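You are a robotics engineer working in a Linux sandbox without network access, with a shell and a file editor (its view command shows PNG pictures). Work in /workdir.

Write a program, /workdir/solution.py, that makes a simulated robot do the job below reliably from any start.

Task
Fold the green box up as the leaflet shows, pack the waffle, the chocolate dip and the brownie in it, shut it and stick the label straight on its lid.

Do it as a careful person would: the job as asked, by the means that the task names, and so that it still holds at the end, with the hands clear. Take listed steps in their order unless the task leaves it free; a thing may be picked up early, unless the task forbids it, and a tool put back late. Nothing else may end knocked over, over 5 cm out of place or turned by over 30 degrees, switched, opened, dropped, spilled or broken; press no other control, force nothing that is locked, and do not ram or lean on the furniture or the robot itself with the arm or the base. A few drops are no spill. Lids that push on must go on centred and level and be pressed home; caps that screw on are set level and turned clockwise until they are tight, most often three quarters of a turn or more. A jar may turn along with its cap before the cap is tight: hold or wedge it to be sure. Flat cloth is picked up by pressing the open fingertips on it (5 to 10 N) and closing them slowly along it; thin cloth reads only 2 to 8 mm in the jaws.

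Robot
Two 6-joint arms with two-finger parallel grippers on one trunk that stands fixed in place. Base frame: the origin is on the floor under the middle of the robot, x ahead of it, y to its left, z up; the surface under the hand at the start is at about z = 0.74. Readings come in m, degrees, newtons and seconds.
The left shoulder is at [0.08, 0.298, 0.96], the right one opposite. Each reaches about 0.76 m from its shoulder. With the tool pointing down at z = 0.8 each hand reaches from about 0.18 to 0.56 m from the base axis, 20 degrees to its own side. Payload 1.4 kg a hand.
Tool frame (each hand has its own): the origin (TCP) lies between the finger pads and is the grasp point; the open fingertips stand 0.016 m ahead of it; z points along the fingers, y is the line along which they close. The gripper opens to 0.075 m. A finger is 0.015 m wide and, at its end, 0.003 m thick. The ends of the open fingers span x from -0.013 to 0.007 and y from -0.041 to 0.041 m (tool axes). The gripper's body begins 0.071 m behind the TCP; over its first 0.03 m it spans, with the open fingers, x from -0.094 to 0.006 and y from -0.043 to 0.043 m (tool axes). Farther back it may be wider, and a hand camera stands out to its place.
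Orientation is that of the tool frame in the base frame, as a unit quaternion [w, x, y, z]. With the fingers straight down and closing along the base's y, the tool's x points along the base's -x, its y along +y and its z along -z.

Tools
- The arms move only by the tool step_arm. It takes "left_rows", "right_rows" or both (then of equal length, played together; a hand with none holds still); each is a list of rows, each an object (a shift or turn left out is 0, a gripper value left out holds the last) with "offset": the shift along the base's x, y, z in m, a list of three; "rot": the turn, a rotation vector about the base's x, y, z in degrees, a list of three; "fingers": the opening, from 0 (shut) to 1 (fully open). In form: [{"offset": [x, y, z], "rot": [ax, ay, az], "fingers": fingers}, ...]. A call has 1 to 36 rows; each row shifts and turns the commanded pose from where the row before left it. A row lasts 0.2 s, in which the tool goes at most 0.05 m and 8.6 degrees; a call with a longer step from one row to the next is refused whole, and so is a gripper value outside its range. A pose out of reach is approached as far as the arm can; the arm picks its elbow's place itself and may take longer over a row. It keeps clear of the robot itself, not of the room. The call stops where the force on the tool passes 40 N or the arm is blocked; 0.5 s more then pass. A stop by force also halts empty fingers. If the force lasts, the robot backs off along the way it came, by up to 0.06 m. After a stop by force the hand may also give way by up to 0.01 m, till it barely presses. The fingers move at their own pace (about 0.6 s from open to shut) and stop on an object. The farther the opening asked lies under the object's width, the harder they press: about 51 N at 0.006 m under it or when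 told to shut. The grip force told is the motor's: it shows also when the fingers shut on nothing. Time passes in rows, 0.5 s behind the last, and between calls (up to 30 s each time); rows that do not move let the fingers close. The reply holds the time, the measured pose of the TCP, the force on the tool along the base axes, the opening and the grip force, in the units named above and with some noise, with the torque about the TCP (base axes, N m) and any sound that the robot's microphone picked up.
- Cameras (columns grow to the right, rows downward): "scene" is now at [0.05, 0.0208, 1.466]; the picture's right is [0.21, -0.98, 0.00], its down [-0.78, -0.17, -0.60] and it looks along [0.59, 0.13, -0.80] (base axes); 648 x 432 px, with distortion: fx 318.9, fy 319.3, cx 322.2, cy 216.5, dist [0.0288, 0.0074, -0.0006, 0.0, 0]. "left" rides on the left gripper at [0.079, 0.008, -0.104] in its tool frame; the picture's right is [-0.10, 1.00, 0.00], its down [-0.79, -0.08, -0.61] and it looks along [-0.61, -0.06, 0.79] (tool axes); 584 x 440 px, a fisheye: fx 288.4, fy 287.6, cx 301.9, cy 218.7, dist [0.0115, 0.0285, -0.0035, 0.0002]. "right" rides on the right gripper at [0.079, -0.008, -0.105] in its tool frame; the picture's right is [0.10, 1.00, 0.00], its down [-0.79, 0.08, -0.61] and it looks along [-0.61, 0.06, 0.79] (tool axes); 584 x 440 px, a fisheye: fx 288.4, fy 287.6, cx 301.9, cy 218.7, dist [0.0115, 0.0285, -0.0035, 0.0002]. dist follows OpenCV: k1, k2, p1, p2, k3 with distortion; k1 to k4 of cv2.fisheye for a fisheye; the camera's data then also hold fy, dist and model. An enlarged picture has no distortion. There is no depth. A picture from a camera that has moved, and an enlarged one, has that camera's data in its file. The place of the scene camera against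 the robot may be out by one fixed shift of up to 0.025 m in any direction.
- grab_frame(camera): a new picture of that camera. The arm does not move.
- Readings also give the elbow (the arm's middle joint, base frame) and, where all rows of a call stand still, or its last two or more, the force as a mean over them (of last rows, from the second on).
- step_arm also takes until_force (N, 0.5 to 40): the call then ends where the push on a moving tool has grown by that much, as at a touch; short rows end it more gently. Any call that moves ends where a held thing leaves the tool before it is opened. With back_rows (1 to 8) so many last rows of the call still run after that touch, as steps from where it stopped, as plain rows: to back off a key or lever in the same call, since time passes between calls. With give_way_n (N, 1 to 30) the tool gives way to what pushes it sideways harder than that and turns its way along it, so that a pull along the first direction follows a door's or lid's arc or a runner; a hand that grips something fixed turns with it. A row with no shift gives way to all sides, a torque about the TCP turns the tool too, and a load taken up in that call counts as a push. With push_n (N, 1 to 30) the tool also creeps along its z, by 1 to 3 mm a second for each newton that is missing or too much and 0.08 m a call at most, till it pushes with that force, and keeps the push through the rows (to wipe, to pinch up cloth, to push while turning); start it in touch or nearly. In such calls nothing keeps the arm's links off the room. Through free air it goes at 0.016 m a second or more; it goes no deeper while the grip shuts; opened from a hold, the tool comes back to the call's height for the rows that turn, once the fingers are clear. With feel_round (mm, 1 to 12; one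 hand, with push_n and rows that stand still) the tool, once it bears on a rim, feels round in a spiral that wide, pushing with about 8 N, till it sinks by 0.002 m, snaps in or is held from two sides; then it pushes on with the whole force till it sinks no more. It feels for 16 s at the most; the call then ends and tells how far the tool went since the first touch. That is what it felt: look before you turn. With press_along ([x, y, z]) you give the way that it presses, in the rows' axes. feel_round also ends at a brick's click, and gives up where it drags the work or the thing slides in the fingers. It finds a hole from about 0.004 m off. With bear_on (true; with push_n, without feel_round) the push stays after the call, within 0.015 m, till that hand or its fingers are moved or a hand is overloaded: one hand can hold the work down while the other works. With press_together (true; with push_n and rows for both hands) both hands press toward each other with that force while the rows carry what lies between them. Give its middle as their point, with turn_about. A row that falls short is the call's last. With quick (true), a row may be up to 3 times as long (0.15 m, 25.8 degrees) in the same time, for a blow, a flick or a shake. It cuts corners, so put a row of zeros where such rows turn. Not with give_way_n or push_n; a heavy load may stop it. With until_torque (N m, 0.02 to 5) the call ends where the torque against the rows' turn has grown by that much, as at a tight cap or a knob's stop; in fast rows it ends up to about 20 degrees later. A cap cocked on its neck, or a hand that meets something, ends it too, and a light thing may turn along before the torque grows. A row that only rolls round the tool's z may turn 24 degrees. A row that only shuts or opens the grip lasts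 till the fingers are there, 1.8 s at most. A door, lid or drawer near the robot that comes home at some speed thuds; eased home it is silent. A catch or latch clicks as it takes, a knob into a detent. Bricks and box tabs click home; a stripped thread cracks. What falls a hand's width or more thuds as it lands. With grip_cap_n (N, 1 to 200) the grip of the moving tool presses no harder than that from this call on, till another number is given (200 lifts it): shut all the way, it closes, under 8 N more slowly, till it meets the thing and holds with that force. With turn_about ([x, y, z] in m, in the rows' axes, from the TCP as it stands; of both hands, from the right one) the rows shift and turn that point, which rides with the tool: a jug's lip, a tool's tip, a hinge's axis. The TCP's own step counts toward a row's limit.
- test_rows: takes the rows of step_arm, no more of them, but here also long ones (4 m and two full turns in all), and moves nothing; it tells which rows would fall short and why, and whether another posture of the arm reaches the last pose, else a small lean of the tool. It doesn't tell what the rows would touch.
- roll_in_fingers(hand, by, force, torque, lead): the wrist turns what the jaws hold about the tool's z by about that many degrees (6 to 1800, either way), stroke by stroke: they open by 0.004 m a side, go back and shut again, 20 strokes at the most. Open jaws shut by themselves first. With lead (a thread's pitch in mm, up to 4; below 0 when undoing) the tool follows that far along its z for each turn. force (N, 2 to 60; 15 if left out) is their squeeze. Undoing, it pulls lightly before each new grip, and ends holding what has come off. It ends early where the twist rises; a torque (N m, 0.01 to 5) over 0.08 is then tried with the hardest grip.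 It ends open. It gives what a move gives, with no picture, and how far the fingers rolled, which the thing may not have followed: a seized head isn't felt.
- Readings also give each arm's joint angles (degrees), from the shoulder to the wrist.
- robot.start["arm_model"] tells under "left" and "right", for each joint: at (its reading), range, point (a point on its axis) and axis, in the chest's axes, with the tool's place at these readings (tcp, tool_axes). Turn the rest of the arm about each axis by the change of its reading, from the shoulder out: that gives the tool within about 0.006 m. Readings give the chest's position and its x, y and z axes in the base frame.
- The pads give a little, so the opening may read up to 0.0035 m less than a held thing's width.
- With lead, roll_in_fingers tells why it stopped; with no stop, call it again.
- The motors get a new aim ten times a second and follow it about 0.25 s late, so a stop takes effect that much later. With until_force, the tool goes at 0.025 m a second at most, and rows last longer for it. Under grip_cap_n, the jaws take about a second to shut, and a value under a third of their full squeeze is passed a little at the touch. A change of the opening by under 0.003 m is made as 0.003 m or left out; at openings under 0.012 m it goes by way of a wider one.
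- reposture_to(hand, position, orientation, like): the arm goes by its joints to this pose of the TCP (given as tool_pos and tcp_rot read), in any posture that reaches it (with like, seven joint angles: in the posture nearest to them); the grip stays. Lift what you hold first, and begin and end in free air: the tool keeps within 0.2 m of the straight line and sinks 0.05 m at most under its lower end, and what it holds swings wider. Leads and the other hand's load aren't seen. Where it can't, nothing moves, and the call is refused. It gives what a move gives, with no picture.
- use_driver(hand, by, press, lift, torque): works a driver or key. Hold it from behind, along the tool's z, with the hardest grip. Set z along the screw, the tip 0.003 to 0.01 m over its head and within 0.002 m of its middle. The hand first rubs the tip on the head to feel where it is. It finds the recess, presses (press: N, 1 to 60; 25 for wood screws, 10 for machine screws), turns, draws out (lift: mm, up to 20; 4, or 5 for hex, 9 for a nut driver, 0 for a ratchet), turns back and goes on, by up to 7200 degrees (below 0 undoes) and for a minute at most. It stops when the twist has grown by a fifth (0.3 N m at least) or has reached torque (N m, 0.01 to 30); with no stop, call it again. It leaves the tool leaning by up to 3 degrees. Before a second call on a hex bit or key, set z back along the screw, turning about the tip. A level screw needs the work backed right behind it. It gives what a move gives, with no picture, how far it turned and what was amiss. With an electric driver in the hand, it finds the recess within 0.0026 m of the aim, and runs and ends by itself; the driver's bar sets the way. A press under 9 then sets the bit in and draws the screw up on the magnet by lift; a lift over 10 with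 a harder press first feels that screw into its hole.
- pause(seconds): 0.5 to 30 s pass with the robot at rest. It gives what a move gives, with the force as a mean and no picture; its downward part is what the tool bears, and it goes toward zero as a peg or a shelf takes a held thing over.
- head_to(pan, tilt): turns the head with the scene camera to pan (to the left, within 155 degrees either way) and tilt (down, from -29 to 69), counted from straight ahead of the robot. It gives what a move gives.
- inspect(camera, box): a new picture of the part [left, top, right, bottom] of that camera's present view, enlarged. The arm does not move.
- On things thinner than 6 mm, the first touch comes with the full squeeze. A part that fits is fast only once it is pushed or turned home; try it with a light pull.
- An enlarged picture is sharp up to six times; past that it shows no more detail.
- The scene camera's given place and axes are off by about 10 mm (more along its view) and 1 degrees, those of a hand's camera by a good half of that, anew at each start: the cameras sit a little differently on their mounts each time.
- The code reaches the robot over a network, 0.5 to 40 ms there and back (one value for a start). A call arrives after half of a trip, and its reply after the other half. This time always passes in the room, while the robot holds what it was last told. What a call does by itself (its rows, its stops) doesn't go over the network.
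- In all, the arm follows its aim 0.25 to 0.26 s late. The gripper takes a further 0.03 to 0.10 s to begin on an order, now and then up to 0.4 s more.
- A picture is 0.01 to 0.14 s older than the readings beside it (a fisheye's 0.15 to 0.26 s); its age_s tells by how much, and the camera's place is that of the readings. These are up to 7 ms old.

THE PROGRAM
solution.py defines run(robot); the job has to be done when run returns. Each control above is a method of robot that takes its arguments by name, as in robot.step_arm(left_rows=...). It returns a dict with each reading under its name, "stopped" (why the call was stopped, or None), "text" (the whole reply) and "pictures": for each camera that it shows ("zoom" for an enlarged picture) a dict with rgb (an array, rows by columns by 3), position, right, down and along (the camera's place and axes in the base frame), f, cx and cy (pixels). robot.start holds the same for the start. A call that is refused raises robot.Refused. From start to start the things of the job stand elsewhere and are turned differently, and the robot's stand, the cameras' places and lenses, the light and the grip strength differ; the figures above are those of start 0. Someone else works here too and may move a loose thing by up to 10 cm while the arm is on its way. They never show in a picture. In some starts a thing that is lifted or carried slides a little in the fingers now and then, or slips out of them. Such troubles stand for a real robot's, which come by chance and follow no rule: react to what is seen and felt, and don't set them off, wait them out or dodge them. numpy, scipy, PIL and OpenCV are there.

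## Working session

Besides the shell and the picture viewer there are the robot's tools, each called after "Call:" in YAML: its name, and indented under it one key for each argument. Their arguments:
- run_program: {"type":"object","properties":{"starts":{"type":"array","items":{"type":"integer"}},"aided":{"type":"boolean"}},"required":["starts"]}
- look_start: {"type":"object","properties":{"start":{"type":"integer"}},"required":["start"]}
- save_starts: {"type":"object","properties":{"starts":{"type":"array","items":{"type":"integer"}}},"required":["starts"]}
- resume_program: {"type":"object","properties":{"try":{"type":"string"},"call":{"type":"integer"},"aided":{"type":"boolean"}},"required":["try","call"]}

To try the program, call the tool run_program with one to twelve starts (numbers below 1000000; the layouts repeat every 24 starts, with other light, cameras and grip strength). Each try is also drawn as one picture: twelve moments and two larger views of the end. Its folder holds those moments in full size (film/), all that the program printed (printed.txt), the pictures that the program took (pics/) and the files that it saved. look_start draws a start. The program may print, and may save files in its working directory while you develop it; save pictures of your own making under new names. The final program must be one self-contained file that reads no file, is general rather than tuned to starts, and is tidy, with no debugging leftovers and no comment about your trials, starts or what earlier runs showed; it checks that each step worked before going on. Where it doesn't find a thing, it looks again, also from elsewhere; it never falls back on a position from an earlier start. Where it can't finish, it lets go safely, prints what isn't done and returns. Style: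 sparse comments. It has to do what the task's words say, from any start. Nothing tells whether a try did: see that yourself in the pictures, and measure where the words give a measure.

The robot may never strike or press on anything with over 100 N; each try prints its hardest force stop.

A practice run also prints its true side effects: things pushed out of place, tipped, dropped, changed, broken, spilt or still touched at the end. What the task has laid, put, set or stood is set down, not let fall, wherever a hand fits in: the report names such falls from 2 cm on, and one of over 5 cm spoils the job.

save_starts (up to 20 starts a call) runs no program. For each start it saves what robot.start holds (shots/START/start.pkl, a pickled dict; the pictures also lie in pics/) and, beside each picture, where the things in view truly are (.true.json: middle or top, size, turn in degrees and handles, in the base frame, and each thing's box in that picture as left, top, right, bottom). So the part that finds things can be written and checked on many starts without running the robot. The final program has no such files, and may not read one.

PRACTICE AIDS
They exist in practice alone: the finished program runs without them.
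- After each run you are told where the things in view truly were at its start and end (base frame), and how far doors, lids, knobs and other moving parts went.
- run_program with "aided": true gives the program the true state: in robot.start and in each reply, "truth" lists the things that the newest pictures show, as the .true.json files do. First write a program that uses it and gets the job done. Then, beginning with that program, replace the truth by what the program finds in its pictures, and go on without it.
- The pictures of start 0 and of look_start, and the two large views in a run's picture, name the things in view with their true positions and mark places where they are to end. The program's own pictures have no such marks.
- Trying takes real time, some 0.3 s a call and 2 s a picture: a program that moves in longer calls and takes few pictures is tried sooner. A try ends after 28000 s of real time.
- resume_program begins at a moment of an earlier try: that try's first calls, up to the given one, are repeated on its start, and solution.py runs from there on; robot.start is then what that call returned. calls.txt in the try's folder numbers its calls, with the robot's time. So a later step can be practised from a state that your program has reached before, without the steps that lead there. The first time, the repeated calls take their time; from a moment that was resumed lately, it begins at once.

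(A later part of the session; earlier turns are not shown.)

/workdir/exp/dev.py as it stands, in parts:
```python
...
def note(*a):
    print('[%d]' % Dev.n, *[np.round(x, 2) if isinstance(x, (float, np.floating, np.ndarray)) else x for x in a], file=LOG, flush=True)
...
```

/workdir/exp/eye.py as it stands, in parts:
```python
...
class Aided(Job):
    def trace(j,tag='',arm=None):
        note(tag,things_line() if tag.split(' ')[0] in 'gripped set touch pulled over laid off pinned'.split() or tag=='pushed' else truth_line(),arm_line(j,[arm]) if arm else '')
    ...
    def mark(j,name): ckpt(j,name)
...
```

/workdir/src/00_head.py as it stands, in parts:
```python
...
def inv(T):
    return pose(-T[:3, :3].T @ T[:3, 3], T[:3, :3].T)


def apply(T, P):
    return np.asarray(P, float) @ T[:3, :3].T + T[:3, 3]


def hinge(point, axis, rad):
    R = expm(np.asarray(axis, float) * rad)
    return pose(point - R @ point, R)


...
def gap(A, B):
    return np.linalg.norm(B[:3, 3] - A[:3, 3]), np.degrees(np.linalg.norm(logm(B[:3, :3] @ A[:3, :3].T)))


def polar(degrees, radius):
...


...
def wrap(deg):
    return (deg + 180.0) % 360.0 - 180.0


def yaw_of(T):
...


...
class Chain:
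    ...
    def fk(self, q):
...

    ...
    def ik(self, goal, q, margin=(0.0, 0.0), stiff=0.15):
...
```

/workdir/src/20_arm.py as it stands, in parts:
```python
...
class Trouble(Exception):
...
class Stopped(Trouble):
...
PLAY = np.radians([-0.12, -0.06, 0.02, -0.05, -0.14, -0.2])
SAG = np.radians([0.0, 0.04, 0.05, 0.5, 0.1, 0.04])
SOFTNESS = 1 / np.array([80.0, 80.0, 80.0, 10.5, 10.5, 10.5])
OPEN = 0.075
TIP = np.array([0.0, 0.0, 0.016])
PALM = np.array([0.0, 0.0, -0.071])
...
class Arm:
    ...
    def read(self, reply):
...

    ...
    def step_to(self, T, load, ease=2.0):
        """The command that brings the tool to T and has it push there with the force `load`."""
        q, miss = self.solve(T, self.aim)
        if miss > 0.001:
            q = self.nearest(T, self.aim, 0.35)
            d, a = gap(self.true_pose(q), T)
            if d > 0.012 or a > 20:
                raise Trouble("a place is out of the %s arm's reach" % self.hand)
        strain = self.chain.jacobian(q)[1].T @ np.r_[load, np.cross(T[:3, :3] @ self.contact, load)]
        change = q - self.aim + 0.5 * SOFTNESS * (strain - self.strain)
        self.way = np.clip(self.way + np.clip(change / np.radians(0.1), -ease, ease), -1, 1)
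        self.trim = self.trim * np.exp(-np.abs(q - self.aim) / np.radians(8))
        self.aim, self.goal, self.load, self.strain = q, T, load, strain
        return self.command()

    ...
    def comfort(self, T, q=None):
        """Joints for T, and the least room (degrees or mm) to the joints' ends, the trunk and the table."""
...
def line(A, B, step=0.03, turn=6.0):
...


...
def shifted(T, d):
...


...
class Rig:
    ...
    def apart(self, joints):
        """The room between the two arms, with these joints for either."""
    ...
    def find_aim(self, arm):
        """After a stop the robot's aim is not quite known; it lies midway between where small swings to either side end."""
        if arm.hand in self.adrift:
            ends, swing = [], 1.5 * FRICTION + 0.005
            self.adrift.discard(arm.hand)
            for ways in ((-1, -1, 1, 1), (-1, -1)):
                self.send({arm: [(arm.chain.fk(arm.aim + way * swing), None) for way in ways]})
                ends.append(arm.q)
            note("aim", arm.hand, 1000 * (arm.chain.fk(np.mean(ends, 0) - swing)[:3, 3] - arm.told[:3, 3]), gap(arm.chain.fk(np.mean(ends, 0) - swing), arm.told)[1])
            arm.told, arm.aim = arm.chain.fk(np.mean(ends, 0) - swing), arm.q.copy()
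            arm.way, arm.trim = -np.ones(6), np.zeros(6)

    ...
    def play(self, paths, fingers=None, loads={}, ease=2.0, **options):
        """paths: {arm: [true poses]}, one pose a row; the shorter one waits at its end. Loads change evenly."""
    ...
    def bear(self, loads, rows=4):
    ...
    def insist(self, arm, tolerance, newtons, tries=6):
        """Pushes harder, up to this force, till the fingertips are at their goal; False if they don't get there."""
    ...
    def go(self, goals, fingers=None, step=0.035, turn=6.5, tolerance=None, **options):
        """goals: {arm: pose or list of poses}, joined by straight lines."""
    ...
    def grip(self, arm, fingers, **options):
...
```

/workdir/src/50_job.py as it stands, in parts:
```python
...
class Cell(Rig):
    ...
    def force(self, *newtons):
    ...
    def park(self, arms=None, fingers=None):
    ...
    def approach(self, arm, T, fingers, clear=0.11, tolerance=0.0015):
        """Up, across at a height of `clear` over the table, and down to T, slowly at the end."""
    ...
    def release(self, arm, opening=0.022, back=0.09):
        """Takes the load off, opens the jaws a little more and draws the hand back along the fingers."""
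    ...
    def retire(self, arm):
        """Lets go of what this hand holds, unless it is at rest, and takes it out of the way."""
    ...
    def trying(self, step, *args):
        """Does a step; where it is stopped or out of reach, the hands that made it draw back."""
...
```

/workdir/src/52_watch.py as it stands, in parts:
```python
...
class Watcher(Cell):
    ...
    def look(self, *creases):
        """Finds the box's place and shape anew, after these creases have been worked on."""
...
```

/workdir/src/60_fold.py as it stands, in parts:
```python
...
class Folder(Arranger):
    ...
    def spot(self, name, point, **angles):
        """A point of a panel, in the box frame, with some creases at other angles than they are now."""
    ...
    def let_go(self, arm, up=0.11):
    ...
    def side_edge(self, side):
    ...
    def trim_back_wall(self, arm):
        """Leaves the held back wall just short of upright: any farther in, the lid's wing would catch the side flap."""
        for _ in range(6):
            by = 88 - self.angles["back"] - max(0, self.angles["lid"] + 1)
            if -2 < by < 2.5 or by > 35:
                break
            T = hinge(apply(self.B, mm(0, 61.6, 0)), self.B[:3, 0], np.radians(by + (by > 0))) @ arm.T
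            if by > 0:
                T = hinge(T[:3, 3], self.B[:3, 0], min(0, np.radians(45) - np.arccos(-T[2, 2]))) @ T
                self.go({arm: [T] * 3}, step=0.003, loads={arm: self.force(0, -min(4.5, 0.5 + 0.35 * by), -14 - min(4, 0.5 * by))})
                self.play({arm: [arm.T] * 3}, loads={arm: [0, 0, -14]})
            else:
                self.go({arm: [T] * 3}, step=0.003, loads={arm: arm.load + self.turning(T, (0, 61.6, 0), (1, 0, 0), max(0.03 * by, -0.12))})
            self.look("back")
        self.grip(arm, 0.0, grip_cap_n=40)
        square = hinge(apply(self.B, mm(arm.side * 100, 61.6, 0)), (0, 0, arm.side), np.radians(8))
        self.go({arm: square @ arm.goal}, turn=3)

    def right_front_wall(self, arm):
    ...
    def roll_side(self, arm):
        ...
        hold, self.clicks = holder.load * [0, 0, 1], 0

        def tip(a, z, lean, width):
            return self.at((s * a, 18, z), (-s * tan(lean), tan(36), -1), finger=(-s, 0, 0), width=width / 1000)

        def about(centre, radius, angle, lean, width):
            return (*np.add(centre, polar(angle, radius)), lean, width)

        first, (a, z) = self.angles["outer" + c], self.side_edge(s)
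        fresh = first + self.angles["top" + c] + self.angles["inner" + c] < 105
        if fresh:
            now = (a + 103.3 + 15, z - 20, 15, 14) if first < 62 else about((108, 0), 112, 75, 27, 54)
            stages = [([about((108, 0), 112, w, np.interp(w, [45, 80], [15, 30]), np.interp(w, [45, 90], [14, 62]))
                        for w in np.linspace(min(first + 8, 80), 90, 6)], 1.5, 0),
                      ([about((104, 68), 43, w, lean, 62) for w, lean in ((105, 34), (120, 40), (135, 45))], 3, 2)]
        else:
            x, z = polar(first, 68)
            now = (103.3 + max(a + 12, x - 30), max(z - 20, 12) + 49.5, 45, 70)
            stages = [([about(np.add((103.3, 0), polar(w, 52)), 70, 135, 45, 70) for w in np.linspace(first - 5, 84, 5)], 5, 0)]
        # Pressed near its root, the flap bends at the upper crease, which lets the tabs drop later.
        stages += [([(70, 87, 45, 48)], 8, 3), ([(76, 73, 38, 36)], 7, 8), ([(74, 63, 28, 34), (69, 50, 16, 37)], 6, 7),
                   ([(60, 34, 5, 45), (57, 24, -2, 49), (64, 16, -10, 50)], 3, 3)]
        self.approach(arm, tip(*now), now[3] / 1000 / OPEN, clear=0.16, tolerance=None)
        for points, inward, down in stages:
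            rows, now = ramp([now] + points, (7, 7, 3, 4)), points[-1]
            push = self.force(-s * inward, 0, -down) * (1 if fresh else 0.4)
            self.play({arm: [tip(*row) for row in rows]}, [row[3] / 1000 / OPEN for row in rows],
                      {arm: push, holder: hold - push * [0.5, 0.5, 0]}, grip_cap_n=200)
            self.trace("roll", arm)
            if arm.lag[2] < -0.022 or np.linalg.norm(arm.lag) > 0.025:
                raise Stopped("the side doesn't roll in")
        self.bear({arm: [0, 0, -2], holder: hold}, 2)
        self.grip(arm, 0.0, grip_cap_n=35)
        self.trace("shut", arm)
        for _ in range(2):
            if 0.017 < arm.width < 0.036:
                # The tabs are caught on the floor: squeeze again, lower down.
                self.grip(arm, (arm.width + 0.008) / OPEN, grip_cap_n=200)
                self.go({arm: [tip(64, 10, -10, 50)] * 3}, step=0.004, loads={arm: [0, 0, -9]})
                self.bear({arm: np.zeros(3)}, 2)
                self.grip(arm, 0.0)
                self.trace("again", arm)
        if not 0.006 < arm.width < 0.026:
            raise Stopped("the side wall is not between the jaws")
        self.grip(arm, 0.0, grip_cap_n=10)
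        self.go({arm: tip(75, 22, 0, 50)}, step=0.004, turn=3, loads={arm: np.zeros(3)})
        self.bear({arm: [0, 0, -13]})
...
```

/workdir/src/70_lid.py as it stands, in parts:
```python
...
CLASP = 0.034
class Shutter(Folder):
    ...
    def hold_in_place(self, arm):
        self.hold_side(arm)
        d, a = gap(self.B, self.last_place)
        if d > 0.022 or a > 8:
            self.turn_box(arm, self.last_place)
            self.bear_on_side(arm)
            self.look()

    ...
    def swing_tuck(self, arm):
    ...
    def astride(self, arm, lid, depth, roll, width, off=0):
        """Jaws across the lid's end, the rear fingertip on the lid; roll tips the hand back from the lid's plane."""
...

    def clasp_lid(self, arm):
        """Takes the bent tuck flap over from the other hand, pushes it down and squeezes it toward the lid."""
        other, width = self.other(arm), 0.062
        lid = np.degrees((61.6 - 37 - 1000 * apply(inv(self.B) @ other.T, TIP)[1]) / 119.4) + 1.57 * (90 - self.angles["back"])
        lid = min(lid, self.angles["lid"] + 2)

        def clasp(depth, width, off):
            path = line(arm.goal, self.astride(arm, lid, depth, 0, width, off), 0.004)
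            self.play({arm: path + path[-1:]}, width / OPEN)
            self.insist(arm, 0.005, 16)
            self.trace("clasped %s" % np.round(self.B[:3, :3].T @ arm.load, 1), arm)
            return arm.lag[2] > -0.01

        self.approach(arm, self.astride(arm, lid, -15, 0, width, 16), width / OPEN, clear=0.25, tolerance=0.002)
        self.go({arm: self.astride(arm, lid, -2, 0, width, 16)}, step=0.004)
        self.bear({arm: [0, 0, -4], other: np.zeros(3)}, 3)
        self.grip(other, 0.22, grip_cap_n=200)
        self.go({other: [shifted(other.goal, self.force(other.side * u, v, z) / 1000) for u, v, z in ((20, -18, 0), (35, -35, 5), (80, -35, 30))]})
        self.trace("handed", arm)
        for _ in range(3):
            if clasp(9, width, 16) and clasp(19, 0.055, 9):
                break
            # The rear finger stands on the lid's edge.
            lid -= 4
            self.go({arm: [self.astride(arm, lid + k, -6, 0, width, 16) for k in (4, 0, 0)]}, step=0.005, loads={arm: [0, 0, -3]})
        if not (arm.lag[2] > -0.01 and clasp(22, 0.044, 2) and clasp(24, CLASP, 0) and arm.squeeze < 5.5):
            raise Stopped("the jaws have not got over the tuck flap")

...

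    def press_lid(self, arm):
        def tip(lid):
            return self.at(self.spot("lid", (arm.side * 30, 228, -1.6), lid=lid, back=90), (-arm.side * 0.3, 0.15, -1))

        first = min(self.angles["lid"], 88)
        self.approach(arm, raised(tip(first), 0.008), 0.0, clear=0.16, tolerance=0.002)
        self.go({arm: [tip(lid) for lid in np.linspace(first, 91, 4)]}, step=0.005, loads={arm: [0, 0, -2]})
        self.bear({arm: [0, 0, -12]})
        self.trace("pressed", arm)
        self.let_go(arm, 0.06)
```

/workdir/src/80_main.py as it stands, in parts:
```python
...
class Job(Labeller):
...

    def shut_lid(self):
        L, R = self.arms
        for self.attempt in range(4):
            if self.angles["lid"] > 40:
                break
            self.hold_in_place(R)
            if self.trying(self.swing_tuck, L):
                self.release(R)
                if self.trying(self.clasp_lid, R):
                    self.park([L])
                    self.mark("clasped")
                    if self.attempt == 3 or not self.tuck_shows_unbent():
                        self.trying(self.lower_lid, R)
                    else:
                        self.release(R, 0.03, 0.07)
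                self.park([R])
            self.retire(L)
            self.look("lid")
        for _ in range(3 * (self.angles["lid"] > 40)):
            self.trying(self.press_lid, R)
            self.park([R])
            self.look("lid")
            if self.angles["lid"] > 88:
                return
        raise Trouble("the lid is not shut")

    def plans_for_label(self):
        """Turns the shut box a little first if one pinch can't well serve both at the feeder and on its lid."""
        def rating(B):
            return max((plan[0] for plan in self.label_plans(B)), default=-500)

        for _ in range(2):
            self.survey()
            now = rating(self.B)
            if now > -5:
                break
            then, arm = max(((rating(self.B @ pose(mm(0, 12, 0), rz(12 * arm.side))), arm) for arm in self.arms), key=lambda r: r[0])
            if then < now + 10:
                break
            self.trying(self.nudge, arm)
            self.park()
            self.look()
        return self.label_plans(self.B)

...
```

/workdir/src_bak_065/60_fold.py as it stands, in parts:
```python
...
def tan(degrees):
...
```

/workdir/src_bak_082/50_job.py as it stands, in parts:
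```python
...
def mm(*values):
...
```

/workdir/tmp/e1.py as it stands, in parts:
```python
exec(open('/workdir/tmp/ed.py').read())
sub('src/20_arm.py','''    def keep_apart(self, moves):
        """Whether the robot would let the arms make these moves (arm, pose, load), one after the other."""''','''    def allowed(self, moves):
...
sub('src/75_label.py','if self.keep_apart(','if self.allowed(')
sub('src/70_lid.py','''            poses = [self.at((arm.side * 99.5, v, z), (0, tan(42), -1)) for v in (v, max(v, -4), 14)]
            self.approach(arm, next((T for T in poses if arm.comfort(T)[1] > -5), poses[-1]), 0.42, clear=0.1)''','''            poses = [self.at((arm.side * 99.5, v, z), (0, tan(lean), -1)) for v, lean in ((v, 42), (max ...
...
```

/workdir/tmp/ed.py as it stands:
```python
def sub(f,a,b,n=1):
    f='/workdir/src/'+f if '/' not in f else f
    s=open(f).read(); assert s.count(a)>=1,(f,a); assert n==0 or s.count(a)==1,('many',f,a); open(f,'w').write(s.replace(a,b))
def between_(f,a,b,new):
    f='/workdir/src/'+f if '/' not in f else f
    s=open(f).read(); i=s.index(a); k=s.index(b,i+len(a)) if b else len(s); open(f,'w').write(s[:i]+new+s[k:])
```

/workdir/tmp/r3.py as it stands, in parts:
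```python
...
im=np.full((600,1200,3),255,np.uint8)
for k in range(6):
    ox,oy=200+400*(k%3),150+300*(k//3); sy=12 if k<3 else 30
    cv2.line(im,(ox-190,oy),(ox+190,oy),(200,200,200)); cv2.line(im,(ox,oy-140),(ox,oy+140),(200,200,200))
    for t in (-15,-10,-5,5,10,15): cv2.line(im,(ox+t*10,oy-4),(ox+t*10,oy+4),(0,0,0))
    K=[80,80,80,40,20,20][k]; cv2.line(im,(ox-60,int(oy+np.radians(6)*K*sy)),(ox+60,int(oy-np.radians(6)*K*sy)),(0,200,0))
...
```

```bash
cd /workdir && export OMP_NUM_THREADS=1 && python3 - <<'E'
exec(open('/workdir/tmp/ed.py').read())
# lead limit
sub('20_arm.py','''        change = q - self.aim + 0.5''','''        strain *= min(1.0, MOST_LEAD / (gap(self.chain.fk(q), self.chain.fk(q + (SOFTNESS + SAG) * strain))[0] + 1e-9))
        change = q - self.aim + 0.5''')
sub('20_arm.py','''OPEN = 0.075
''','''# An arm that stays farther than this behind its command counts as blocked.
MOST_LEAD = 0.205
OPEN = 0.075
''')
# drift
sub('20_arm.py','''        """After a stop the robot's aim is not quite known; it lies midway between where small swings to either side end."""
        if arm.hand in self.adrift:
''','''        """After a stop or a detour the robot's aim is not quite known; it lies midway between where small swings end."""
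        if arm.hand in self.adrift or np.abs(arm.aim - PLAY * arm.way - arm.q).max() > np.radians(2.2):
''')
sub('60_fold.py','''        for _ in range(6):
            by = 88 - self.angles["back"] - max(0, self.angles["lid"] + 1)
            if -2 < by < 2.5 or by > 35:
''','''        for k in range(6):
            by = 88 - self.angles["back"] - max(0, self.angles["lid"] + 1)
            if -2 - k < by < 2.5 or by > 35:
''')
sub('60_fold.py','''        square = hinge(apply(self.B, mm(arm.side * 100, 61.6, 0)), (0, 0, arm.side), np.radians(8))
        self.go({arm: square @ arm.goal}, turn=3)
''','''        turn = np.clip(-arm.side * wrap(yaw_of(arm.goal) - yaw_of(self.B) + 90) - 9, 4, 14)
        self.go({arm: hinge(apply(self.B, mm(arm.side * 100, 61.6, 0)), (0, 0, arm.side), np.radians(turn)) @ arm.goal}, turn=3)
''')
sub('60_fold.py','''        first, (a, z) = self.angles["outer" + c], self.side_edge(s)
''','''        held = holder.chain.ik(holder.told, holder.aim)[0]
        least = next((lean for lean in range(-10, 0) if self.apart({arm: arm.comfort(tip(64, 16, lean, 50))[0], holder: held}) > 0.023), 0)
        first, (a, z) = self.angles["outer" + c], self.side_edge(s)
''')
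sub('60_fold.py','''([(60, 34, 5, 45), (57, 24, -2, 49), (64, 16, -10, 50)], 3, 3)]''','''([(60, 34, 5, 45), (57, 24, max(-2, least), 49), (64, 16, least, 50)], 3, 3)]
        note("least", least)''')
sub('60_fold.py','tip(64, 10, -10, 50)','tip(64, 10, least, 50)')
sub('70_lid.py','if d > 0.022 or a > 8:','if d > 0.014 or a > 7:')
between_('70_lid.py','    def clasp_lid(','    def press_lid(','''    def take_tuck_over(self, arm):
        """Sets the front fingertip on the tuck flap, which the other hand holds bent and then lets go of."""
        other = self.other(arm)
        lid = np.degrees((61.6 - 37 - 1000 * apply(inv(self.B) @ other.T, TIP)[1]) / 119.4) + 1.57 * (90 - self.angles["back"])
        self.angles = {**self.angles, "lid": min(lid, self.angles["lid"] + 2), "tuck": 85.0}
        self.touch_tuck(arm)
        self.bear({arm: [0, 0, -4], other: np.zeros(3)}, 3)
        self.grip(other, 0.22, grip_cap_n=200)
        self.go({other: [shifted(other.goal, self.force(other.side * u, v, z) / 1000) for u, v, z in ((20, -18, 0), (35, -35, 5), (80, -35, 30))]})
        self.trace("handed", arm)

    def touch_tuck(self, arm):
        lid, depth = self.angles["lid"], -10 - 35 * tan(90 - self.angles["tuck"])
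        self.approach(arm, self.astride(arm, lid, depth - 15, -10, 0.062, 27), 0.062 / OPEN, clear=0.22, tolerance=0.002)
        self.go({arm: self.astride(arm, lid, depth, -10, 0.062, 27)}, step=0.004)

    def clasp_lid(self, arm):
        """Pushes the tuck flap down with the front fingertip and squeezes it toward the lid."""
        for depth, roll, width, off in ((3, -7, 0.062, 25), (16, -3, 0.052, 14), (22, 0, 0.042, 4), (25, 0, CLASP, 0)):
            path = line(arm.goal, self.astride(arm, self.angles["lid"], depth, roll, width, off), 0.004)
            self.play({arm: path + path[-1:]}, np.minimum(np.linspace(arm.width, width, len(path) + 2)[1:] / OPEN, 1), grip_cap_n=200)
            self.insist(arm, 0.005, 16)
            self.trace("clasped %s" % np.round(self.B[:3, :3].T @ arm.load, 1), arm)
            if np.linalg.norm(arm.lag) > 0.014 or arm.squeeze > 5.5:
                raise Stopped("the jaws have not got over the tuck flap")
        self.park([self.other(arm)])
        self.mark("clasped")
        self.look("lid")
        if self.angles["tuck"] < 98:
            raise Trouble("the tuck flap has slipped from the fingertip")

    def lower_lid(self, arm):
        """Swings the clasped lid down, then rolls the hand over the rear fingertip so that the flap opens inside the box."""
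        width, depth = CLASP, np.interp(self.angles["tuck"], [112, 130], [30, 25])
        for lid, newtons in ((15, 6), (30, 4.5), (45, 2.5), (64, 1)):
            if lid > self.angles["lid"] - 5:
                self.go({arm: self.astride(arm, lid, depth, 0, width)}, turn=4, loads={arm: [0, 0, -newtons]})
                self.trace("lid %d" % lid, arm)
            if np.linalg.norm(arm.lag) > 0.035:
                raise Stopped("the lid is caught")
        for lid, roll, wider, newtons in ((69, 20, 0.04, 3), (72, 42, 0.046, 4), (77, 70, 0.05, 5), (88, 88, 0.04, 7)):
            path = line(arm.goal, self.astride(arm, lid, 22, roll, wider), 0.005, 4)
            self.play({arm: path}, np.linspace(width, wider, len(path) + 1)[1:] / OPEN, {arm: [0, 0, -newtons]})
            width = wider
            self.trace("roll %d" % lid, arm)
        self.let_go(arm, 0.06)

''')
between_('80_main.py','    def shut_lid(','    def plans_for_label(','''    def tuck_in(self, arm):
        """A lid that has sprung back half open has its flap bent already."""
        other = self.other(arm)
        if self.angles["lid"] > 25 and self.angles["tuck"] > 50:
            self.touch_tuck(arm)
        else:
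            self.hold_in_place(arm)
            self.swing_tuck(other)
            self.release(arm)
            self.take_tuck_over(arm)
        self.clasp_lid(arm)
        self.lower_lid(arm)

    def shut_lid(self):
        pressed = False
        for self.attempt in range(8):
            _, v, z = self.spot("tuck", (0, 311, 0))
            if pressed and self.angles["lid"] > 88:
                return
            if self.angles["lid"] > 86 or (v > -64 and z < 62):
                pressed = self.trying(self.press_lid, self.right)
            elif not self.trying(self.tuck_in, self.right):
                self.retire(self.left)
            self.park([self.right])
            self.look("lid")
        raise Trouble("the lid is not shut")

''')
E
grep -n "def trying" -A16 src/50_job.py >/dev/null; grep -hE "clasped \[" runs/088_start*/log.txt | awk '{print $(NF-1), $NF}' | sort | uniq -c | sort -k3,3 -k2,2 | awk '{printf "%s:%s:%s  ", $3,$2,$1}'; echo; grep -hE "clasped \[" runs/088_start1{15,16,08,09,43,28,17}/log.txt | grep -oE "err \[[^]]*\]" | tr '\n' ' '
```

```text
w32:g1.9:1  w33:g1.2:1  w33:g51.6:1  w34:g0.2:1  w34:g1.3:1  w34:g1.6:1  w34:g1.8:1  w34:g1.9:1  w34:g2.3:1  w34:g3.0:1  w34:g4.0:1  w35:g2.6:1  w38:g26.6:1  w44:g0.1:2  w44:g0.2:2  w44:g0.5:1  w44:g0.8:1  w44:g1.3:1  w44:g1.8:1  w44:g2.2:1  w44:g3.0:1  w44:g3.7:1  w45:g1.7:2  w45:g3.3:1  w46:g11.2:1  w54:g6.2:1  w55:g0.0:1  w55:g0.1:2  w55:g0.2:2  w55:g0.3:4  w55:g0.4:1  w55:g0.5:2  w55:g1.2:1  w55:g1.5:1  w56:g0.2:1  w56:g4.9:1  w62:g0.0:4  w62:g0.1:5  w62:g0.3:2  w62:g0.5:1  w62:g0.6:1  w62:g0.7:1  w62:g0.9:1  w62:g1.0:2  w62:g1.1:1  
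err [-0.7 -2.8 -3.7] err [ 1.  -1.5 -2.7] err [ 1.3  0.1 -0. ] err [ 0.5 -2.5  1.8] err [ 3.4 -1.8  2.1] err [ 2.9  0.7 -2.9] err [ 3.2  0.9 -1.7] err [3.2 0.5 0.3] err [ 2.1 -2.3 -2.6] err [ 2.5  0.4 -1.7] err [2.5 1.3 0.7] err [1.6 0.1 0.1] err [0.5 1.2 2.3] err [ 1.1  1.  -2.7] err [0.4 0.4 0.4] err [0.  0.2 3.4] err [ 1.1 -1.  -1.7] err [ 2.3  2.4 -3.1] err [ 2.4  4.1 -0.4] err [1.6 2.1 1.7] err [-0.2 -0.8 -2.8] err [ 0.9  3.  -1.2] err [ 1.6  3.5 -0.5] err [0.4 1.5 1.7] err [ 2.2 -1.5 -0.6] err [ 1.6  1.2 -3.4] err [ 1.4  3.3 -0.7] err [1.5 3.3 1.1] 
```

```bash
cd /workdir && export OMP_NUM_THREADS=1 && python3 - <<'E'
exec(open('/workdir/tmp/ed.py').read())
sub('70_lid.py','''        self.bear({arm: [0, 0, -4], other: np.zeros(3)}, 3)
''','')
sub('70_lid.py','''        self.go({arm: self.astride(arm, lid, depth, -10, 0.062, 27)}, step=0.004)
''','''        self.go({arm: self.astride(arm, lid, depth, -10, 0.062, 27)}, step=0.004)
        self.bear({arm: self.force(0, *polar(lid - 90, 4)), self.other(arm): np.zeros(3)}, 3)
''')
sub('70_lid.py',''' / OPEN, 1), grip_cap_n=200)''',''' / OPEN, 1))''')
E
sed -n '/== stick_label/,$p' runs/088_start109/log.txt | cut -c1-230
```

```text
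[839] == stick_label cpu 88
[841] top 0.08 w[472, 24, 752],87,t0 c[415, -32, 751],8,t0 b[422, 48, 751],-93,t0 l[440, -296, 815],-92,t0
[842] look  [437, 16] -92  lid=92 tuck=130 wL=88 wR=96  436/70 
[843] survey l[440, -289],-92 e3/0 packed c w b
[843] label plan left (40, -30, 1) (42, -30, 1) 14
[846] close label 0.55 [-1.  2. -3.] 0.5
[854] trying the jaws don't get to the label
[859] look  [437, 16] -92  lid=92 tuck=130 wL=87 wR=95  426/81 
[860] top 0.08 b[422, 48, 751],-93,t0 l[440, -296, 815],-92,t0
[861] look  [437, 16] -92  lid=92 tuck=130 wL=87 wR=95  436/71 
[862] survey l[440, -289],-92 e3/1 packed c w b
[862] label plan left (40, -30, 1) (42, -30, 1) 14
[865] close label 0.54 [-2.  0. -2.] 0.8
[873] trying the jaws don't get to the label
[878] look  [437, 16] -92  lid=92 tuck=130 wL=87 wR=95  441/66 
[879] top 0.07 b[422, 48, 751],-93,t0 l[440, -296, 815],-92,t0
[880] look  [437, 16] -92  lid=92 tuck=130 wL=87 wR=95  445/61 
[881] survey l[440, -289],-92 e3/1 packed c w b
[881] label plan right (60, -15, -1) (35, -15, -1) 13
[884] close label 0.84 [-2. -2. -0.] 0.6
[896] close label 0.22 [ 24. -22.  -1.] -0.7
[902] over l[454, -7, 846],-92,t42 r tip [ 17.8 -14.3 127.9] err [ 0.3  0.5 -2.2] F [-3.  1. -1.] g13.2 w0
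[906] laid l[448, -9, 823],-93,t11 r tip [ 18.  -29.7  88.3] err [ 0.5 -0.5  0.3] F [ 5. -1.  1.] g12.6 w0
[907] pin 0
[911] pinned l[446, -9, 822],-93,t15 l tip [13.6 24.  65.9] err [-0.4 -5.  -2.1] F [2. 1. 9.] g44.8 w0
[912] TEXT right r1 meet the other arm; 0.017 m and 2.0
[913] TEXT right r1 meet the other arm; 0.017 m and 2.0
[914] TEXT right r1 meet the other arm; 0.017 m and 2.0
[915] TEXT right r1 meet the other arm; 0.014 m and 1.0
[916] TEXT right r1 meet the other arm; 0.016 m and 1.0
[917] TEXT right r1 meet the other arm; 0.018 m and 2.0
[918] TEXT right r1 meet the other arm; 0.02 m and 2.0
[919] TEXT right r1 meet the other arm; 0.024 m and 2.0
[920] TEXT right r1 meet the other arm; 0.026 m and 2.0
[921] TEXT right r1 meet the other arm; 0.029 m and 2.0
[922] TEXT right r1 meet the other arm; 0.032 m and 2.0
[923] TEXT right r1 meet the other arm; 0.036 m and 2.0
[923] trying the arms can't follow a path
[924] TEXT right r1 meet the other arm; 0.006 m and 1.0
[925] TEXT right r1 meet the other arm; 0.005 m and 1.0
[926] TEXT right r1 meet the other arm; 0.005 m and 1.0
[928] TEXT right r1 meet the other arm; 0.039 m and 2.0
[929] TEXT right r1 meet the other arm; 0.034 m and 1.0
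[930] TEXT right r1 meet the other arm; 0.034 m and 1.0
[931] TEXT right r1 meet the other arm; 0.033 m and 1.0
[932] TEXT right r1 meet the other arm; 0.033 m and 1.0
[933] TEXT right r1 meet the other arm; 0.034 m and 1.0
[934] TEXT right r1 meet the other arm; 0.034 m and 1.0
[935] TEXT right r1 meet the other arm; 0.033 m and 1.0
[936] TEXT right r1 meet the other arm; 0.033 m and 1.0
[939] TEXT right r1 meet the other arm; 0.038 m and 2.0
[940] TEXT right r1 meet the other arm; 0.023 m and 0.0
[941] TEXT right r1 meet the other arm; 0.012 m and 0.0
[942] TEXT right r1 meet the other arm; 0.036 m and 0.0
[943] TEXT right r1 meet the other arm; 0.044 m and 0.0
[944] TEXT right r1 meet the other arm; 0.023 m and 0.0
[945] TEXT right r1 meet the other arm; 0.027 m and 0.0
[946] TEXT right r1 meet the other arm; 0.024 m and 0.0
[947] TEXT right r1 meet the other arm; 0.025 m and 0.0
[948] TEXT right r1 meet the other arm; 0.024 m and 0.0
[949] TEXT left r1 meet the other arm; 0.035 m and 0.0
[950] TEXT left r1 meet the other arm; 0.033 m and 0.0
[951] TEXT left r1 meet the other arm; 0.033 m and 0.0
[952] TEXT left r1 meet the other arm; 0.033 m and 0.0
[953] TEXT left r1 meet the other arm; 0.033 m and 0.0
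[954] TEXT left r1 meet the other arm; 0.034 m and 0.0
[955] TEXT left r1 meet the other arm; 0.035 m and 0.0
[956] TEXT left r1 meet the other arm; 0.033 m and 0.0
[957] TEXT left r1 meet the other arm; 0.033 m and 0.0
[961] look  [434, 18] -92  lid=92 tuck=130 wL=87 wR=95  439/68 
[962] top 0.92 l[444, -8, 809],-92,t2
[965] aim right [-4.1  6.   0.2] 2.05
[991] aim left [-4.2  1.5 -0.7] 2.6
[991] CKPT stick_label call 991
[991] DONE
[992] end  
[992] things l[444, -8, 809],-92,t2
[992] CKPT end call 992
```

```bash
cd /workdir && export OMP_NUM_THREADS=1 && python3 tmp/mv.py 088_start109 845 854 | cut -c1-220; python3 tmp/dr.py 088_start109 845 854 l | cut -c1-220;  python3 tmp/dr.py 088_start109 903 914 r | cut -c1-220; python3 tmp/dr.py 088_start109 906 912 l | cut -c1-220; grep -h "label plan" runs/08[678]_start*/log.txt | cut -d' ' -f4- | sort | uniq -c | sort -rn | head -40
```

```text
845 l tips [282.5 -53.3  93.5] [283.  -26.1 125.6] lag [ 3.5  3.  -2.1] F [0. 1. 1.] q [ 70  57  65   4 113 -48]  oF1
847 l tips [279.8 -55.5  67.1] [280.5 -27.9  98.9] lag [4.7 4.  1.8] F [1. 0. 2.] q [ 70  59  67   1 113 -47]  oF2
848 l tips [279.  -53.3  60.5] [279.1 -26.1  92.5] lag [5.8 1.9 8.3] F [-5. -2.  2.] q [ 70  60  67   0 114 -47]  oF1
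849 l tips [285.5 -51.1  68.5] [285.  -24.1 100.8] lag [-0.5 -0.2  0.1] F [-5. -1.  1.] q [ 70  60  66   0 113 -47]  oF1
850 l tips [299.9 -33.2  56.4] [299.4  -6.3  88.8] lag [-0.3  2.  -4.7] F [-6. -3.  1.] q [ 69  67  55   3 113 -48]  oF2
851 l tips [298.4 -31.2  52.3] [298.5  -4.   84.5] lag [ 0.9 -0.1 -0.5] F [-7. -4. -0.] q [ 68  67  54   4 112 -49]  oF1
852 l tips [298.8 -31.5  47.8] [299.2  -4.2  79.9] lag [0.3 0.1 4. ] F [-7. -3.  1.] q [ 69  68  53   5 112 -49]  oF1
853 l tips [293.6 -32.3  41.6] [294.5  -4.8  73.4] lag [ 5.3  0.8 10.4] F [ 3.  2. -1.] q [ 69  68  54   5 113 -49]  oF2
854 l tips [294.7 -31.9  42.5] [295.3  -4.6  74.5] lag [4.4 0.5 9.4] F [ 6.  2. -2.] q [ 69  68  54   4 113 -49]  oF2
845 cmd [70, 59, 65, 3, 112, -47] cmd-q [-0.1, 2.3, -0.6, -0.8, -0.6, 0.6] load [0.0, 0.0, 0.0, 0.0, 0.0, 0.0] F [1, 0, 2] w42
847 cmd [70, 61, 66, 0, 114, -47] cmd-q [0.1, 2.1, -0.7, -1.3, 1.2, 0.5] load [0.0, 0.0, 0.0, 0.0, 0.0, 0.0] F [0, -1, 2] w42
848 cmd [70, 62, 64, -1, 115, -47] cmd-q [0.1, 2.1, -2.3, -0.6, 0.7, 0.2] load [0.0, 0.0, 0.0, 0.0, 0.0, 0.0] F [-2, 5, 2] w42
849 cmd [70, 62, 63, 1, 113, -47] cmd-q [0.1, 2.2, -2.8, 1.2, -0.3, 0.3] load [0.0, 0.0, 0.0, 0.0, 0.0, 0.0] F [-1, 6, 1] w42
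850 cmd [68, 69, 53, 4, 112, -49] cmd-q [-0.4, 2.5, -2.7, 1.6, -0.9, -0.8] load [0.0, 0.0, 0.0, 0.0, 0.0, 0.0] F [-3, 6, 1] w42
851 cmd [68, 70, 51, 6, 111, -49] cmd-q [-0.3, 2.9, -3.3, 1.9, -0.5, -0.5] load [0.0, 0.0, 0.0, 0.0, 0.0, 0.0] F [-3, 7, 0] w42
852 cmd [69, 71, 51, 6, 113, -49] cmd-q [0.0, 2.3, -2.0, 1.4, 0.7, -0.4] load [0.0, 0.0, 0.0, 0.0, 0.0, 0.0] F [-3, 7, 1] w42
853 cmd [69, 68, 54, 4, 113, -49] cmd-q [0.1, -0.7, -0.2, -0.9, 0.7, -0.5] load [0.0, 0.0, 0.0, 0.0, 0.0, 0.0] F [2, -4, 0] w42
854 cmd [69, 67, 54, 3, 113, -49] cmd-q [0.2, -1.3, -0.6, -1.0, 0.6, -0.5] load [0.0, 0.0, 0.0, 0.0, 0.0, 0.0] F [2, -6, -2] w42
[-148.  -88.    2.  -88.    2. -118.] [173. 118. 175.  88. 178. 118.]
903 cmd [61, 50, 86, 33, 146, -25] cmd-q [0.5, 0.7, 1.0, -0.7, 1.3, 1.2] load [0.0, 0.0, 0.0, 0.0, 0.0, 0.0] F [0, 1, 2] w0
904 cmd [61, 50, 87, 33, 146, -25] cmd-q [0.7, 0.8, 1.0, -0.5, 1.1, 1.2] load [0.0, 0.0, 0.0, 0.0, 0.0, 0.0] F [0, 0, 1] w0
905 cmd [61, 50, 87, 34, 146, -25] cmd-q [0.7, 0.7, 0.7, 0.8, 0.8, 0.9] load [0.0, 0.0, 0.0, 0.0, 0.0, 0.0] F [2, 0, 2] w0
906 cmd [61, 50, 85, 34, 145, -25] cmd-q [0.6, 0.6, -0.8, 1.0, -0.9, 0.9] load [0.0, 0.0, 0.0, 0.0, 0.0, 0.0] F [-1, -5, 1] w0
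912 cmd [61, 50, 85, 34, 145, -25] cmd-q [0.5, 0.2, 0.3, -0.6, -0.7, 0.5] load [0.0, 0.0, 0.0, 0.0, 0.0, 0.0] F [0, 1, 1] w9
913 cmd [61, 50, 85, 34, 145, -25] cmd-q [0.4, 0.2, 0.2, -0.3, -0.9, 0.6] load [0.0, 0.0, 0.0, 0.0, 0.0, 0.0] F [0, 1, 1] w9
914 cmd [61, 50, 85, 34, 145, -25] cmd-q [0.4, 0.2, 0.2, -0.3, -0.9, 0.6] load [0.0, 0.0, 0.0, 0.0, 0.0, 0.0] F [1, 0, 1] w9
[-148.  -88.    2.  -88.    2. -118.] [173. 118. 175.  88. 178. 118.]
908 cmd [21, 72, 31, 82, 53, 61] cmd-q [-0.0, 2.5, -3.9, 3.6, -1.3, 1.2] load [0.0, 0.0, 0.0, 0.0, 0.0, 0.0] F [-5, 1, -1] w0
909 cmd [21, 75, 34, 77, 55, 59] cmd-q [-0.2, 2.3, -1.0, -0.1, 0.7, -0.2] load [0.0, 0.0, 0.0, 0.0, 0.0, 0.0] F [-2, 0, 1] w0
910 cmd [21, 76, 35, 75, 57, 58] cmd-q [-0.0, 3.5, -2.0, 0.2, 3.1, -0.5] load [0.0, 1.1, 0.5, -0.7, 2.3, -0.2] F [-3, 0, 4] w0
911 cmd [21, 77, 36, 74, 60, 58] cmd-q [0.1, 5.0, -2.1, -0.0, 6.6, -0.8] load [0.0, 2.5, 1.2, -1.5, 5.3, -0.4] F [1, -2, 9] w0
[-148.  -88.    2.  -88.    2. -118.] [173. 118. 175.  88. 178. 118.]
      2 left (40, -75, 1) (42, -75, 1) 12
      2 left (40, -30, 1) (42, -30, 1) 14
      1 right (60, -15, -1) (35, -15, -1) 8
      1 right (60, -15, -1) (35, -15, -1) 13
      1 right (50, -15, -1) (35, -15, -1) 6
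      1 right (40, 45, 1) (42, 45, 1) 9
      1 right (40, 45, 1) (42, 45, 1) 7
      1 right (40, 45, 1) (42, 45, 1) 6
      1 right (40, 30, 1) (42, 30, 1) 13
      1 right (40, 15, 1) (42, 15, 1) 2
      1 right (40, 15, 1) (35, 15, 1) 2
      1 right (40, 15, 1) (35, 15, 1) 1
      1 right (40, -30, -1) (35, -30, -1) 8
      1 right (40, -30, -1) (35, -30, -1) 17
      1 right (40, -30, -1) (35, -30, -1) 16
      1 right (40, -15, -1) (35, -15, -1) 9
      1 right (40, -15, -1) (35, -15, -1) 8
      1 right (40, -15, -1) (35, -15, -1) 11
      1 left (40, -30, 1) (42, -30, 1) 13
      1 left (40, -15, 1) (35, -15, 1) 18
```

```bash
cd /workdir && export OMP_NUM_THREADS=1 && grep -h "missed the back ear" runs/088_start1{08,09,26}/log.txt; for x in 108 109 126; do n=$(grep "missed the back ear" runs/088_start$x/log.txt | head -1 | grep -oE "[0-9]+" | head -1); python3 tmp/mv.py 088_start$x $((n-9)) $n | cut -c1-150; echo; done; cat tmp/d6a.txt tmp/d6b.txt | awk '{ if ($0 ~ /lid tuck/) print }' | tail -34 | cut -c1-140;  cat tmp/d6a.txt tmp/d6b.txt | grep -vE "\[ ?-?0\.[0-9]? +-?0\.[0-9]? +-?0\.[0-9]? ?\]" | grep -v "lid tuck"| cut -c1-140
```

```text
[358] trying the jaws have missed the back ear
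[438] trying the jaws have missed the back ear
[285] trying the jaws have missed the back ear
349 l tips [-72.3 101.1  64. ] [-116.7  101.3   68. ] lag [-2.4  5.7  0.4] F [-0. -0.  1.] q [21 59 50 62 99 19]  oF20
350 l tips [-73.1 101.   54. ] [-117.5  101.1   58.2] lag [-1.6  5.9 10.2] F [-1. -4.  0.] q [21 61 50 62 99 19]  oF20
351 l tips [-75.7 108.7  66. ] [-120.1  108.4   70. ] lag [ 1.  -1.6 -1.7] F [ 1.  0. -1.] q [20 61 47 64 99 19]  oF20
352 l tips [-76.9 104.   59.9] [-121.3  103.8   64.1] lag [2.2 3.  4.3] F [ 2.  5. -1.] q [20 61 48 64 99 19]  oF21
353 l tips [-75.5 105.3  60.1] [-119.9  105.1   64.2] lag [0.8 1.7 4.2] F [3. 6. 0.] q [21 61 48 63 99 19]  oF20
354 l tips [-74.8 106.5  38.5] [-119.3  106.4   42.3] lag [ 0.1  0.5 -4.1] F [0. 1. 2.] q [21 61 54 57 99 19]  oF20
355 l tips [-76.  101.1  23.9] [-120.4  101.1   28.1] lag [ 1.3  5.8 10.3] F [-2. -5.  0.] q [20 63 53 57 99 19]  oF20
356 l tips [-73.3 106.1  30.6] [-117.7  106.2   34.5] lag [-1.4  0.8  3.8] F [ 1.  1. -2.] q [20 62 52 58 99 19]  oF20
357 l tips [-77.9  97.9  26.2] [-122.2   97.9   30.5] lag [3.1 9.  8. ] F [ 3.  6. -0.] q [20 62 54 58 99 19]  oF19
358 l tips [-77.3  98.7  27.6] [-121.7   98.7   31.9] lag [2.6 8.2 6.6] F [-0.  0. -2.] q [20 62 54 58 99 19]  oF19

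430 l tips [-74.7 112.4 108.8] [-119.5  112.6  111.5] lag [-0.2 -4.5  1.3] F [-2. -4. -0.] q [16 59 40 70 95 17]  oF22
431 l tips [-78.6 103.8  61.3] [-123.4  104.    64.7] lag [2.  4.2 3.3] F [-0.  2.  0.] q [16 60 50 61 95 17]  oF21
432 l tips [-78.6 104.6  59. ] [-123.4  104.8   62.5] lag [2.1 3.4 5.5] F [-2. -5. -0.] q [16 60 50 61 95 17]  oF22
433 l tips [-77.5 107.6  63.7] [-122.3  107.8   67.1] lag [0.9 0.4 0.9] F [-2. -6. -1.] q [16 60 48 62 95 17]  oF22
434 l tips [-78.6 105.2  31.5] [-123.4  105.4   35. ] lag [2.  2.8 3. ] F [-0. -0.  1.] q [16 62 52 57 95 17]  oF22
435 l tips [-78.4 106.1  31.5] [-123.2  106.3   35. ] lag [1.8 1.8 3. ] F [-1. -5.  1.] q [16 62 52 56 95 17]  oF22
436 l tips [-78.  107.   33.3] [-122.7  107.2   36.7] lag [1.4 1.  1.3] F [-3. -6.  0.] q [16 62 51 57 95 17]  oF22
437 l tips [-76.4 109.8  33.8] [-121.2  110.    37. ] lag [-0.1 -1.9  0.9] F [-0.  0. -1.] q [16 62 51 57 95 17]  oF23
438 l tips [-78.3 103.   27.6] [-123.1  103.3   31. ] lag [1.7 4.9 7. ] F [ 2.  5. -1.] q [16 62 52 57 95 17]  oF21

276 l tips [-74.3 101.1  56.9] [-119.7  101.2   60.9] lag [-0.3  5.   7.2] F [ 0. -1.  1.] q [11 60 50 64 93 10]  oF19
277 l tips [-73.7 101.1  55.9] [-119.1  101.3   60. ] lag [-0.9  4.9  8.2] F [-0. -6.  0.] q [11 61 50 65 93 10]  oF20
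278 l tips [-76.7 101.6  57.9] [-122.1  101.7   62.2] lag [2.1 4.5 6. ] F [-1. -7.  1.] q [10 61 48 66 93  9]  oF20
279 l tips [-75.8 104.4  61.8] [-121.3  104.4   66. ] lag [1.2 1.7 2.2] F [ 0. -0. -1.] q [10 61 47 67 93  9]  oF19
280 l tips [-76.4 102.2  57.9] [-121.8  102.2   62.1] lag [1.8 3.9 6.1] F [ 1.  6. -0.] q [10 61 48 66 93  9]  oF21
281 l tips [-76.8 103.5  32.4] [-122.2  103.5   36.4] lag [2.2 2.6 1.6] F [ 0. -1.  2.] q [10 62 52 60 93 10]  oF20
282 l tips [-75.9 103.3  29.2] [-121.3  103.4   33.3] lag [1.3 2.8 4.8] F [-1. -4.  1.] q [11 63 52 60 93 10]  oF20
283 l tips [-74.9 105.4  31.1] [-120.3  105.4   35.1] lag [0.3 0.7 3. ] F [-1. -6.  0.] q [11 63 50 61 93 10]  oF20
284 l tips [-75.6 102.   26.6] [-121.   102.    30.7] lag [1.  4.1 7.4] F [0. 6. 1.] q [11 63 51 61 93 10]  oF21
285 l tips [-75.3 103.4  26.4] [-120.7  103.3   30.4] lag [0.7 2.7 7.7] F [ 0. -1. -2.] q [11 63 52 60 93 10]  oF20

108 779 lid tuck 13s [0. 0. 0.] lid 93(93) tuck 112(112) wingL 89(89) wingR 92(92) 436/92
117 757 lid tuck 17s [-0.  -0.1 -0. ] lid 8(8)/6 tuck 122(123)/116 wingL 91(92)/87 wingR 89(89)/85 1067/218
117 769 lid tuck 15s [ 3.2 -0.4  0.4] lid 50(73) tuck 77(22) wingL 91(89) wingR 92(100) 832/128
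117 771 lid tuck 15s [21.3 -3.3 -1.9] lid 79(72) tuck 57(85) wingL 90(90) wingR 88(87) 43/339
117 774 lid tuck 15s [-9.1  3.8  3.4] lid 73(78) tuck 84(67) wingL 90(90) wingR 88(89) 91/304
117 776 lid tuck 13s [ 3.2 -0.3  0.3] lid 50(74) tuck 76(16) wingL 93(90) wingR 92(87) 834/122
117 778 lid tuck 16s [ 0.1  0.1 -0.1] lid 83(83) tuck 65(64) wingL 90(90) wingR 88(88) 80/300
117 781 lid tuck 18s [-0.3  0.1 -0.1] lid 84(83) tuck 67(66) wingL 90(90) wingR 88(88) 75/295
117 783 lid tuck 16s [ 2.8 -0.3  0.4] lid 50(85) tuck 77(125) wingL 89(85) wingR 92(135) 839/131
117 785 lid tuck 15s [-2.  -2.6  0.2] lid 76(84) tuck 63(66) wingL 90(90) wingR 90(88) 40/323
117 788 lid tuck 15s [-14.3  12.5  -0.8] lid 81(83) tuck -31(68) wingL 90(90) wingR 88(88) 52/285
109 815 lid tuck 3s [-0.1  0.  -0. ] lid 5(5)/4 tuck 121(119)/122 wingL 89(89)/86 wingR 95(95)/90 1073/130
109 827 lid tuck 3s [0. 0. 0.] lid 92(92) tuck 126(130) wingL 88(88) wingR 96(96) 441/65
109 839 lid tuck 3s [-0.  0.  0.] lid 92(92) tuck 130(130) wingL 88(88) wingR 96(96) 443/63
143 878 lid tuck 3s [-0.1 -0.1 -0. ] lid 6(6)/5 tuck 121(121)/123 wingL 94(95)/90 wingR 94(94)/92 1086/151
143 890 lid tuck 15s [-0.  0. -0.] lid 93(93) tuck 115(114) wingL 93(93) wingR 94(94) 440/104
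143 899 lid tuck 14s [ 0.  0. -0.] lid 93(93) tuck 114(114) wingL 92(92) wingR 94(93) 465/85
128 761 lid tuck 18s [-0.1 -0.   0.1] lid 6(6)/5 tuck 123(124)/124 wingL 109(109)/95 wingR 95(95)/92 980/206
128 773 lid tuck 15s [0. 0. 0.] lid 93(93) tuck 113(85) wingL 108(108) wingR 95(94) 402/110
128 783 lid tuck 14s [ 0. -0. -0.] lid 93(93) tuck 85(85) wingL 108(108) wingR 94(94) 554/122
111 1007 lid tuck 17s [-0.1 -0.  -0.1] lid 6(6) tuck 38(38) wingL 92(92) wingR 88(88) 907/383
111 1061 lid tuck 16s [ 0.1  0.1 -0.1] lid 56(64) tuck -19(110) wingL 91(94) wingR 89(89) 862/164
111 1073 lid tuck 15s [ 0.1  0.  -0.1] lid 62(65) tuck -24(111) wingL 94(95) wingR 89(89) 829/173
111 1084 lid tuck 17s [ 0.1 -0.1 -0. ] lid 61(67) tuck -21(123) wingL 93(93) wingR 87(88) 791/210
111 1096 lid tuck 14s [ 0.1 -0.2  0.1] lid 60(66) tuck -19(120) wingL 94(93) wingR 88(88) 877/132
111 1109 lid tuck 15s [ 0.1 -0.1 -0.1] lid 60(65) tuck -19(111) wingL 91(95) wingR 88(88) 814/187
111 1121 lid tuck 16s [ 0.1 -0.1 -0.1] lid 61(71) tuck -21(115) wingL 94(96) wingR 88(88) 811/203
111 1131 lid tuck 16s [ 0.1 -0.1 -0.1] lid 62(72) tuck -21(116) wingL 94(96) wingR 88(89) 823/162
111 1143 lid tuck 14s [ 0.1 -0.1 -0.1] lid 60(72) tuck -19(116) wingL 96(97) wingR 101(98) 708/167
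111 1154 lid tuck 14s [ 0.1 -0.3 -0. ] lid 61(84) tuck -19(119) wingL 95(97) wingR 97(101) 703/166
111 1165 lid tuck 15s [ 0.1 -0.3 -0.1] lid 61(90) tuck -21(121) wingL 96(98) wingR 103(102) 707/192
111 900 lid tuck 17s [-0.1 -0.   0. ] lid 1(1) tuck 48(48) wingL 90(90) wingR 89(89) 875/260
111 942 lid tuck 17s [-0.1  0.   0.1] lid 2(2)/-0 tuck 42(43)/36 wingL 91(91)/85 wingR 89(89)/86 805/221
111 947 lid tuck 19s [-0.1 -0.  -0. ] lid 4(4) tuck 47(47) wingL 91(91) wingR 89(89) 890/276
```

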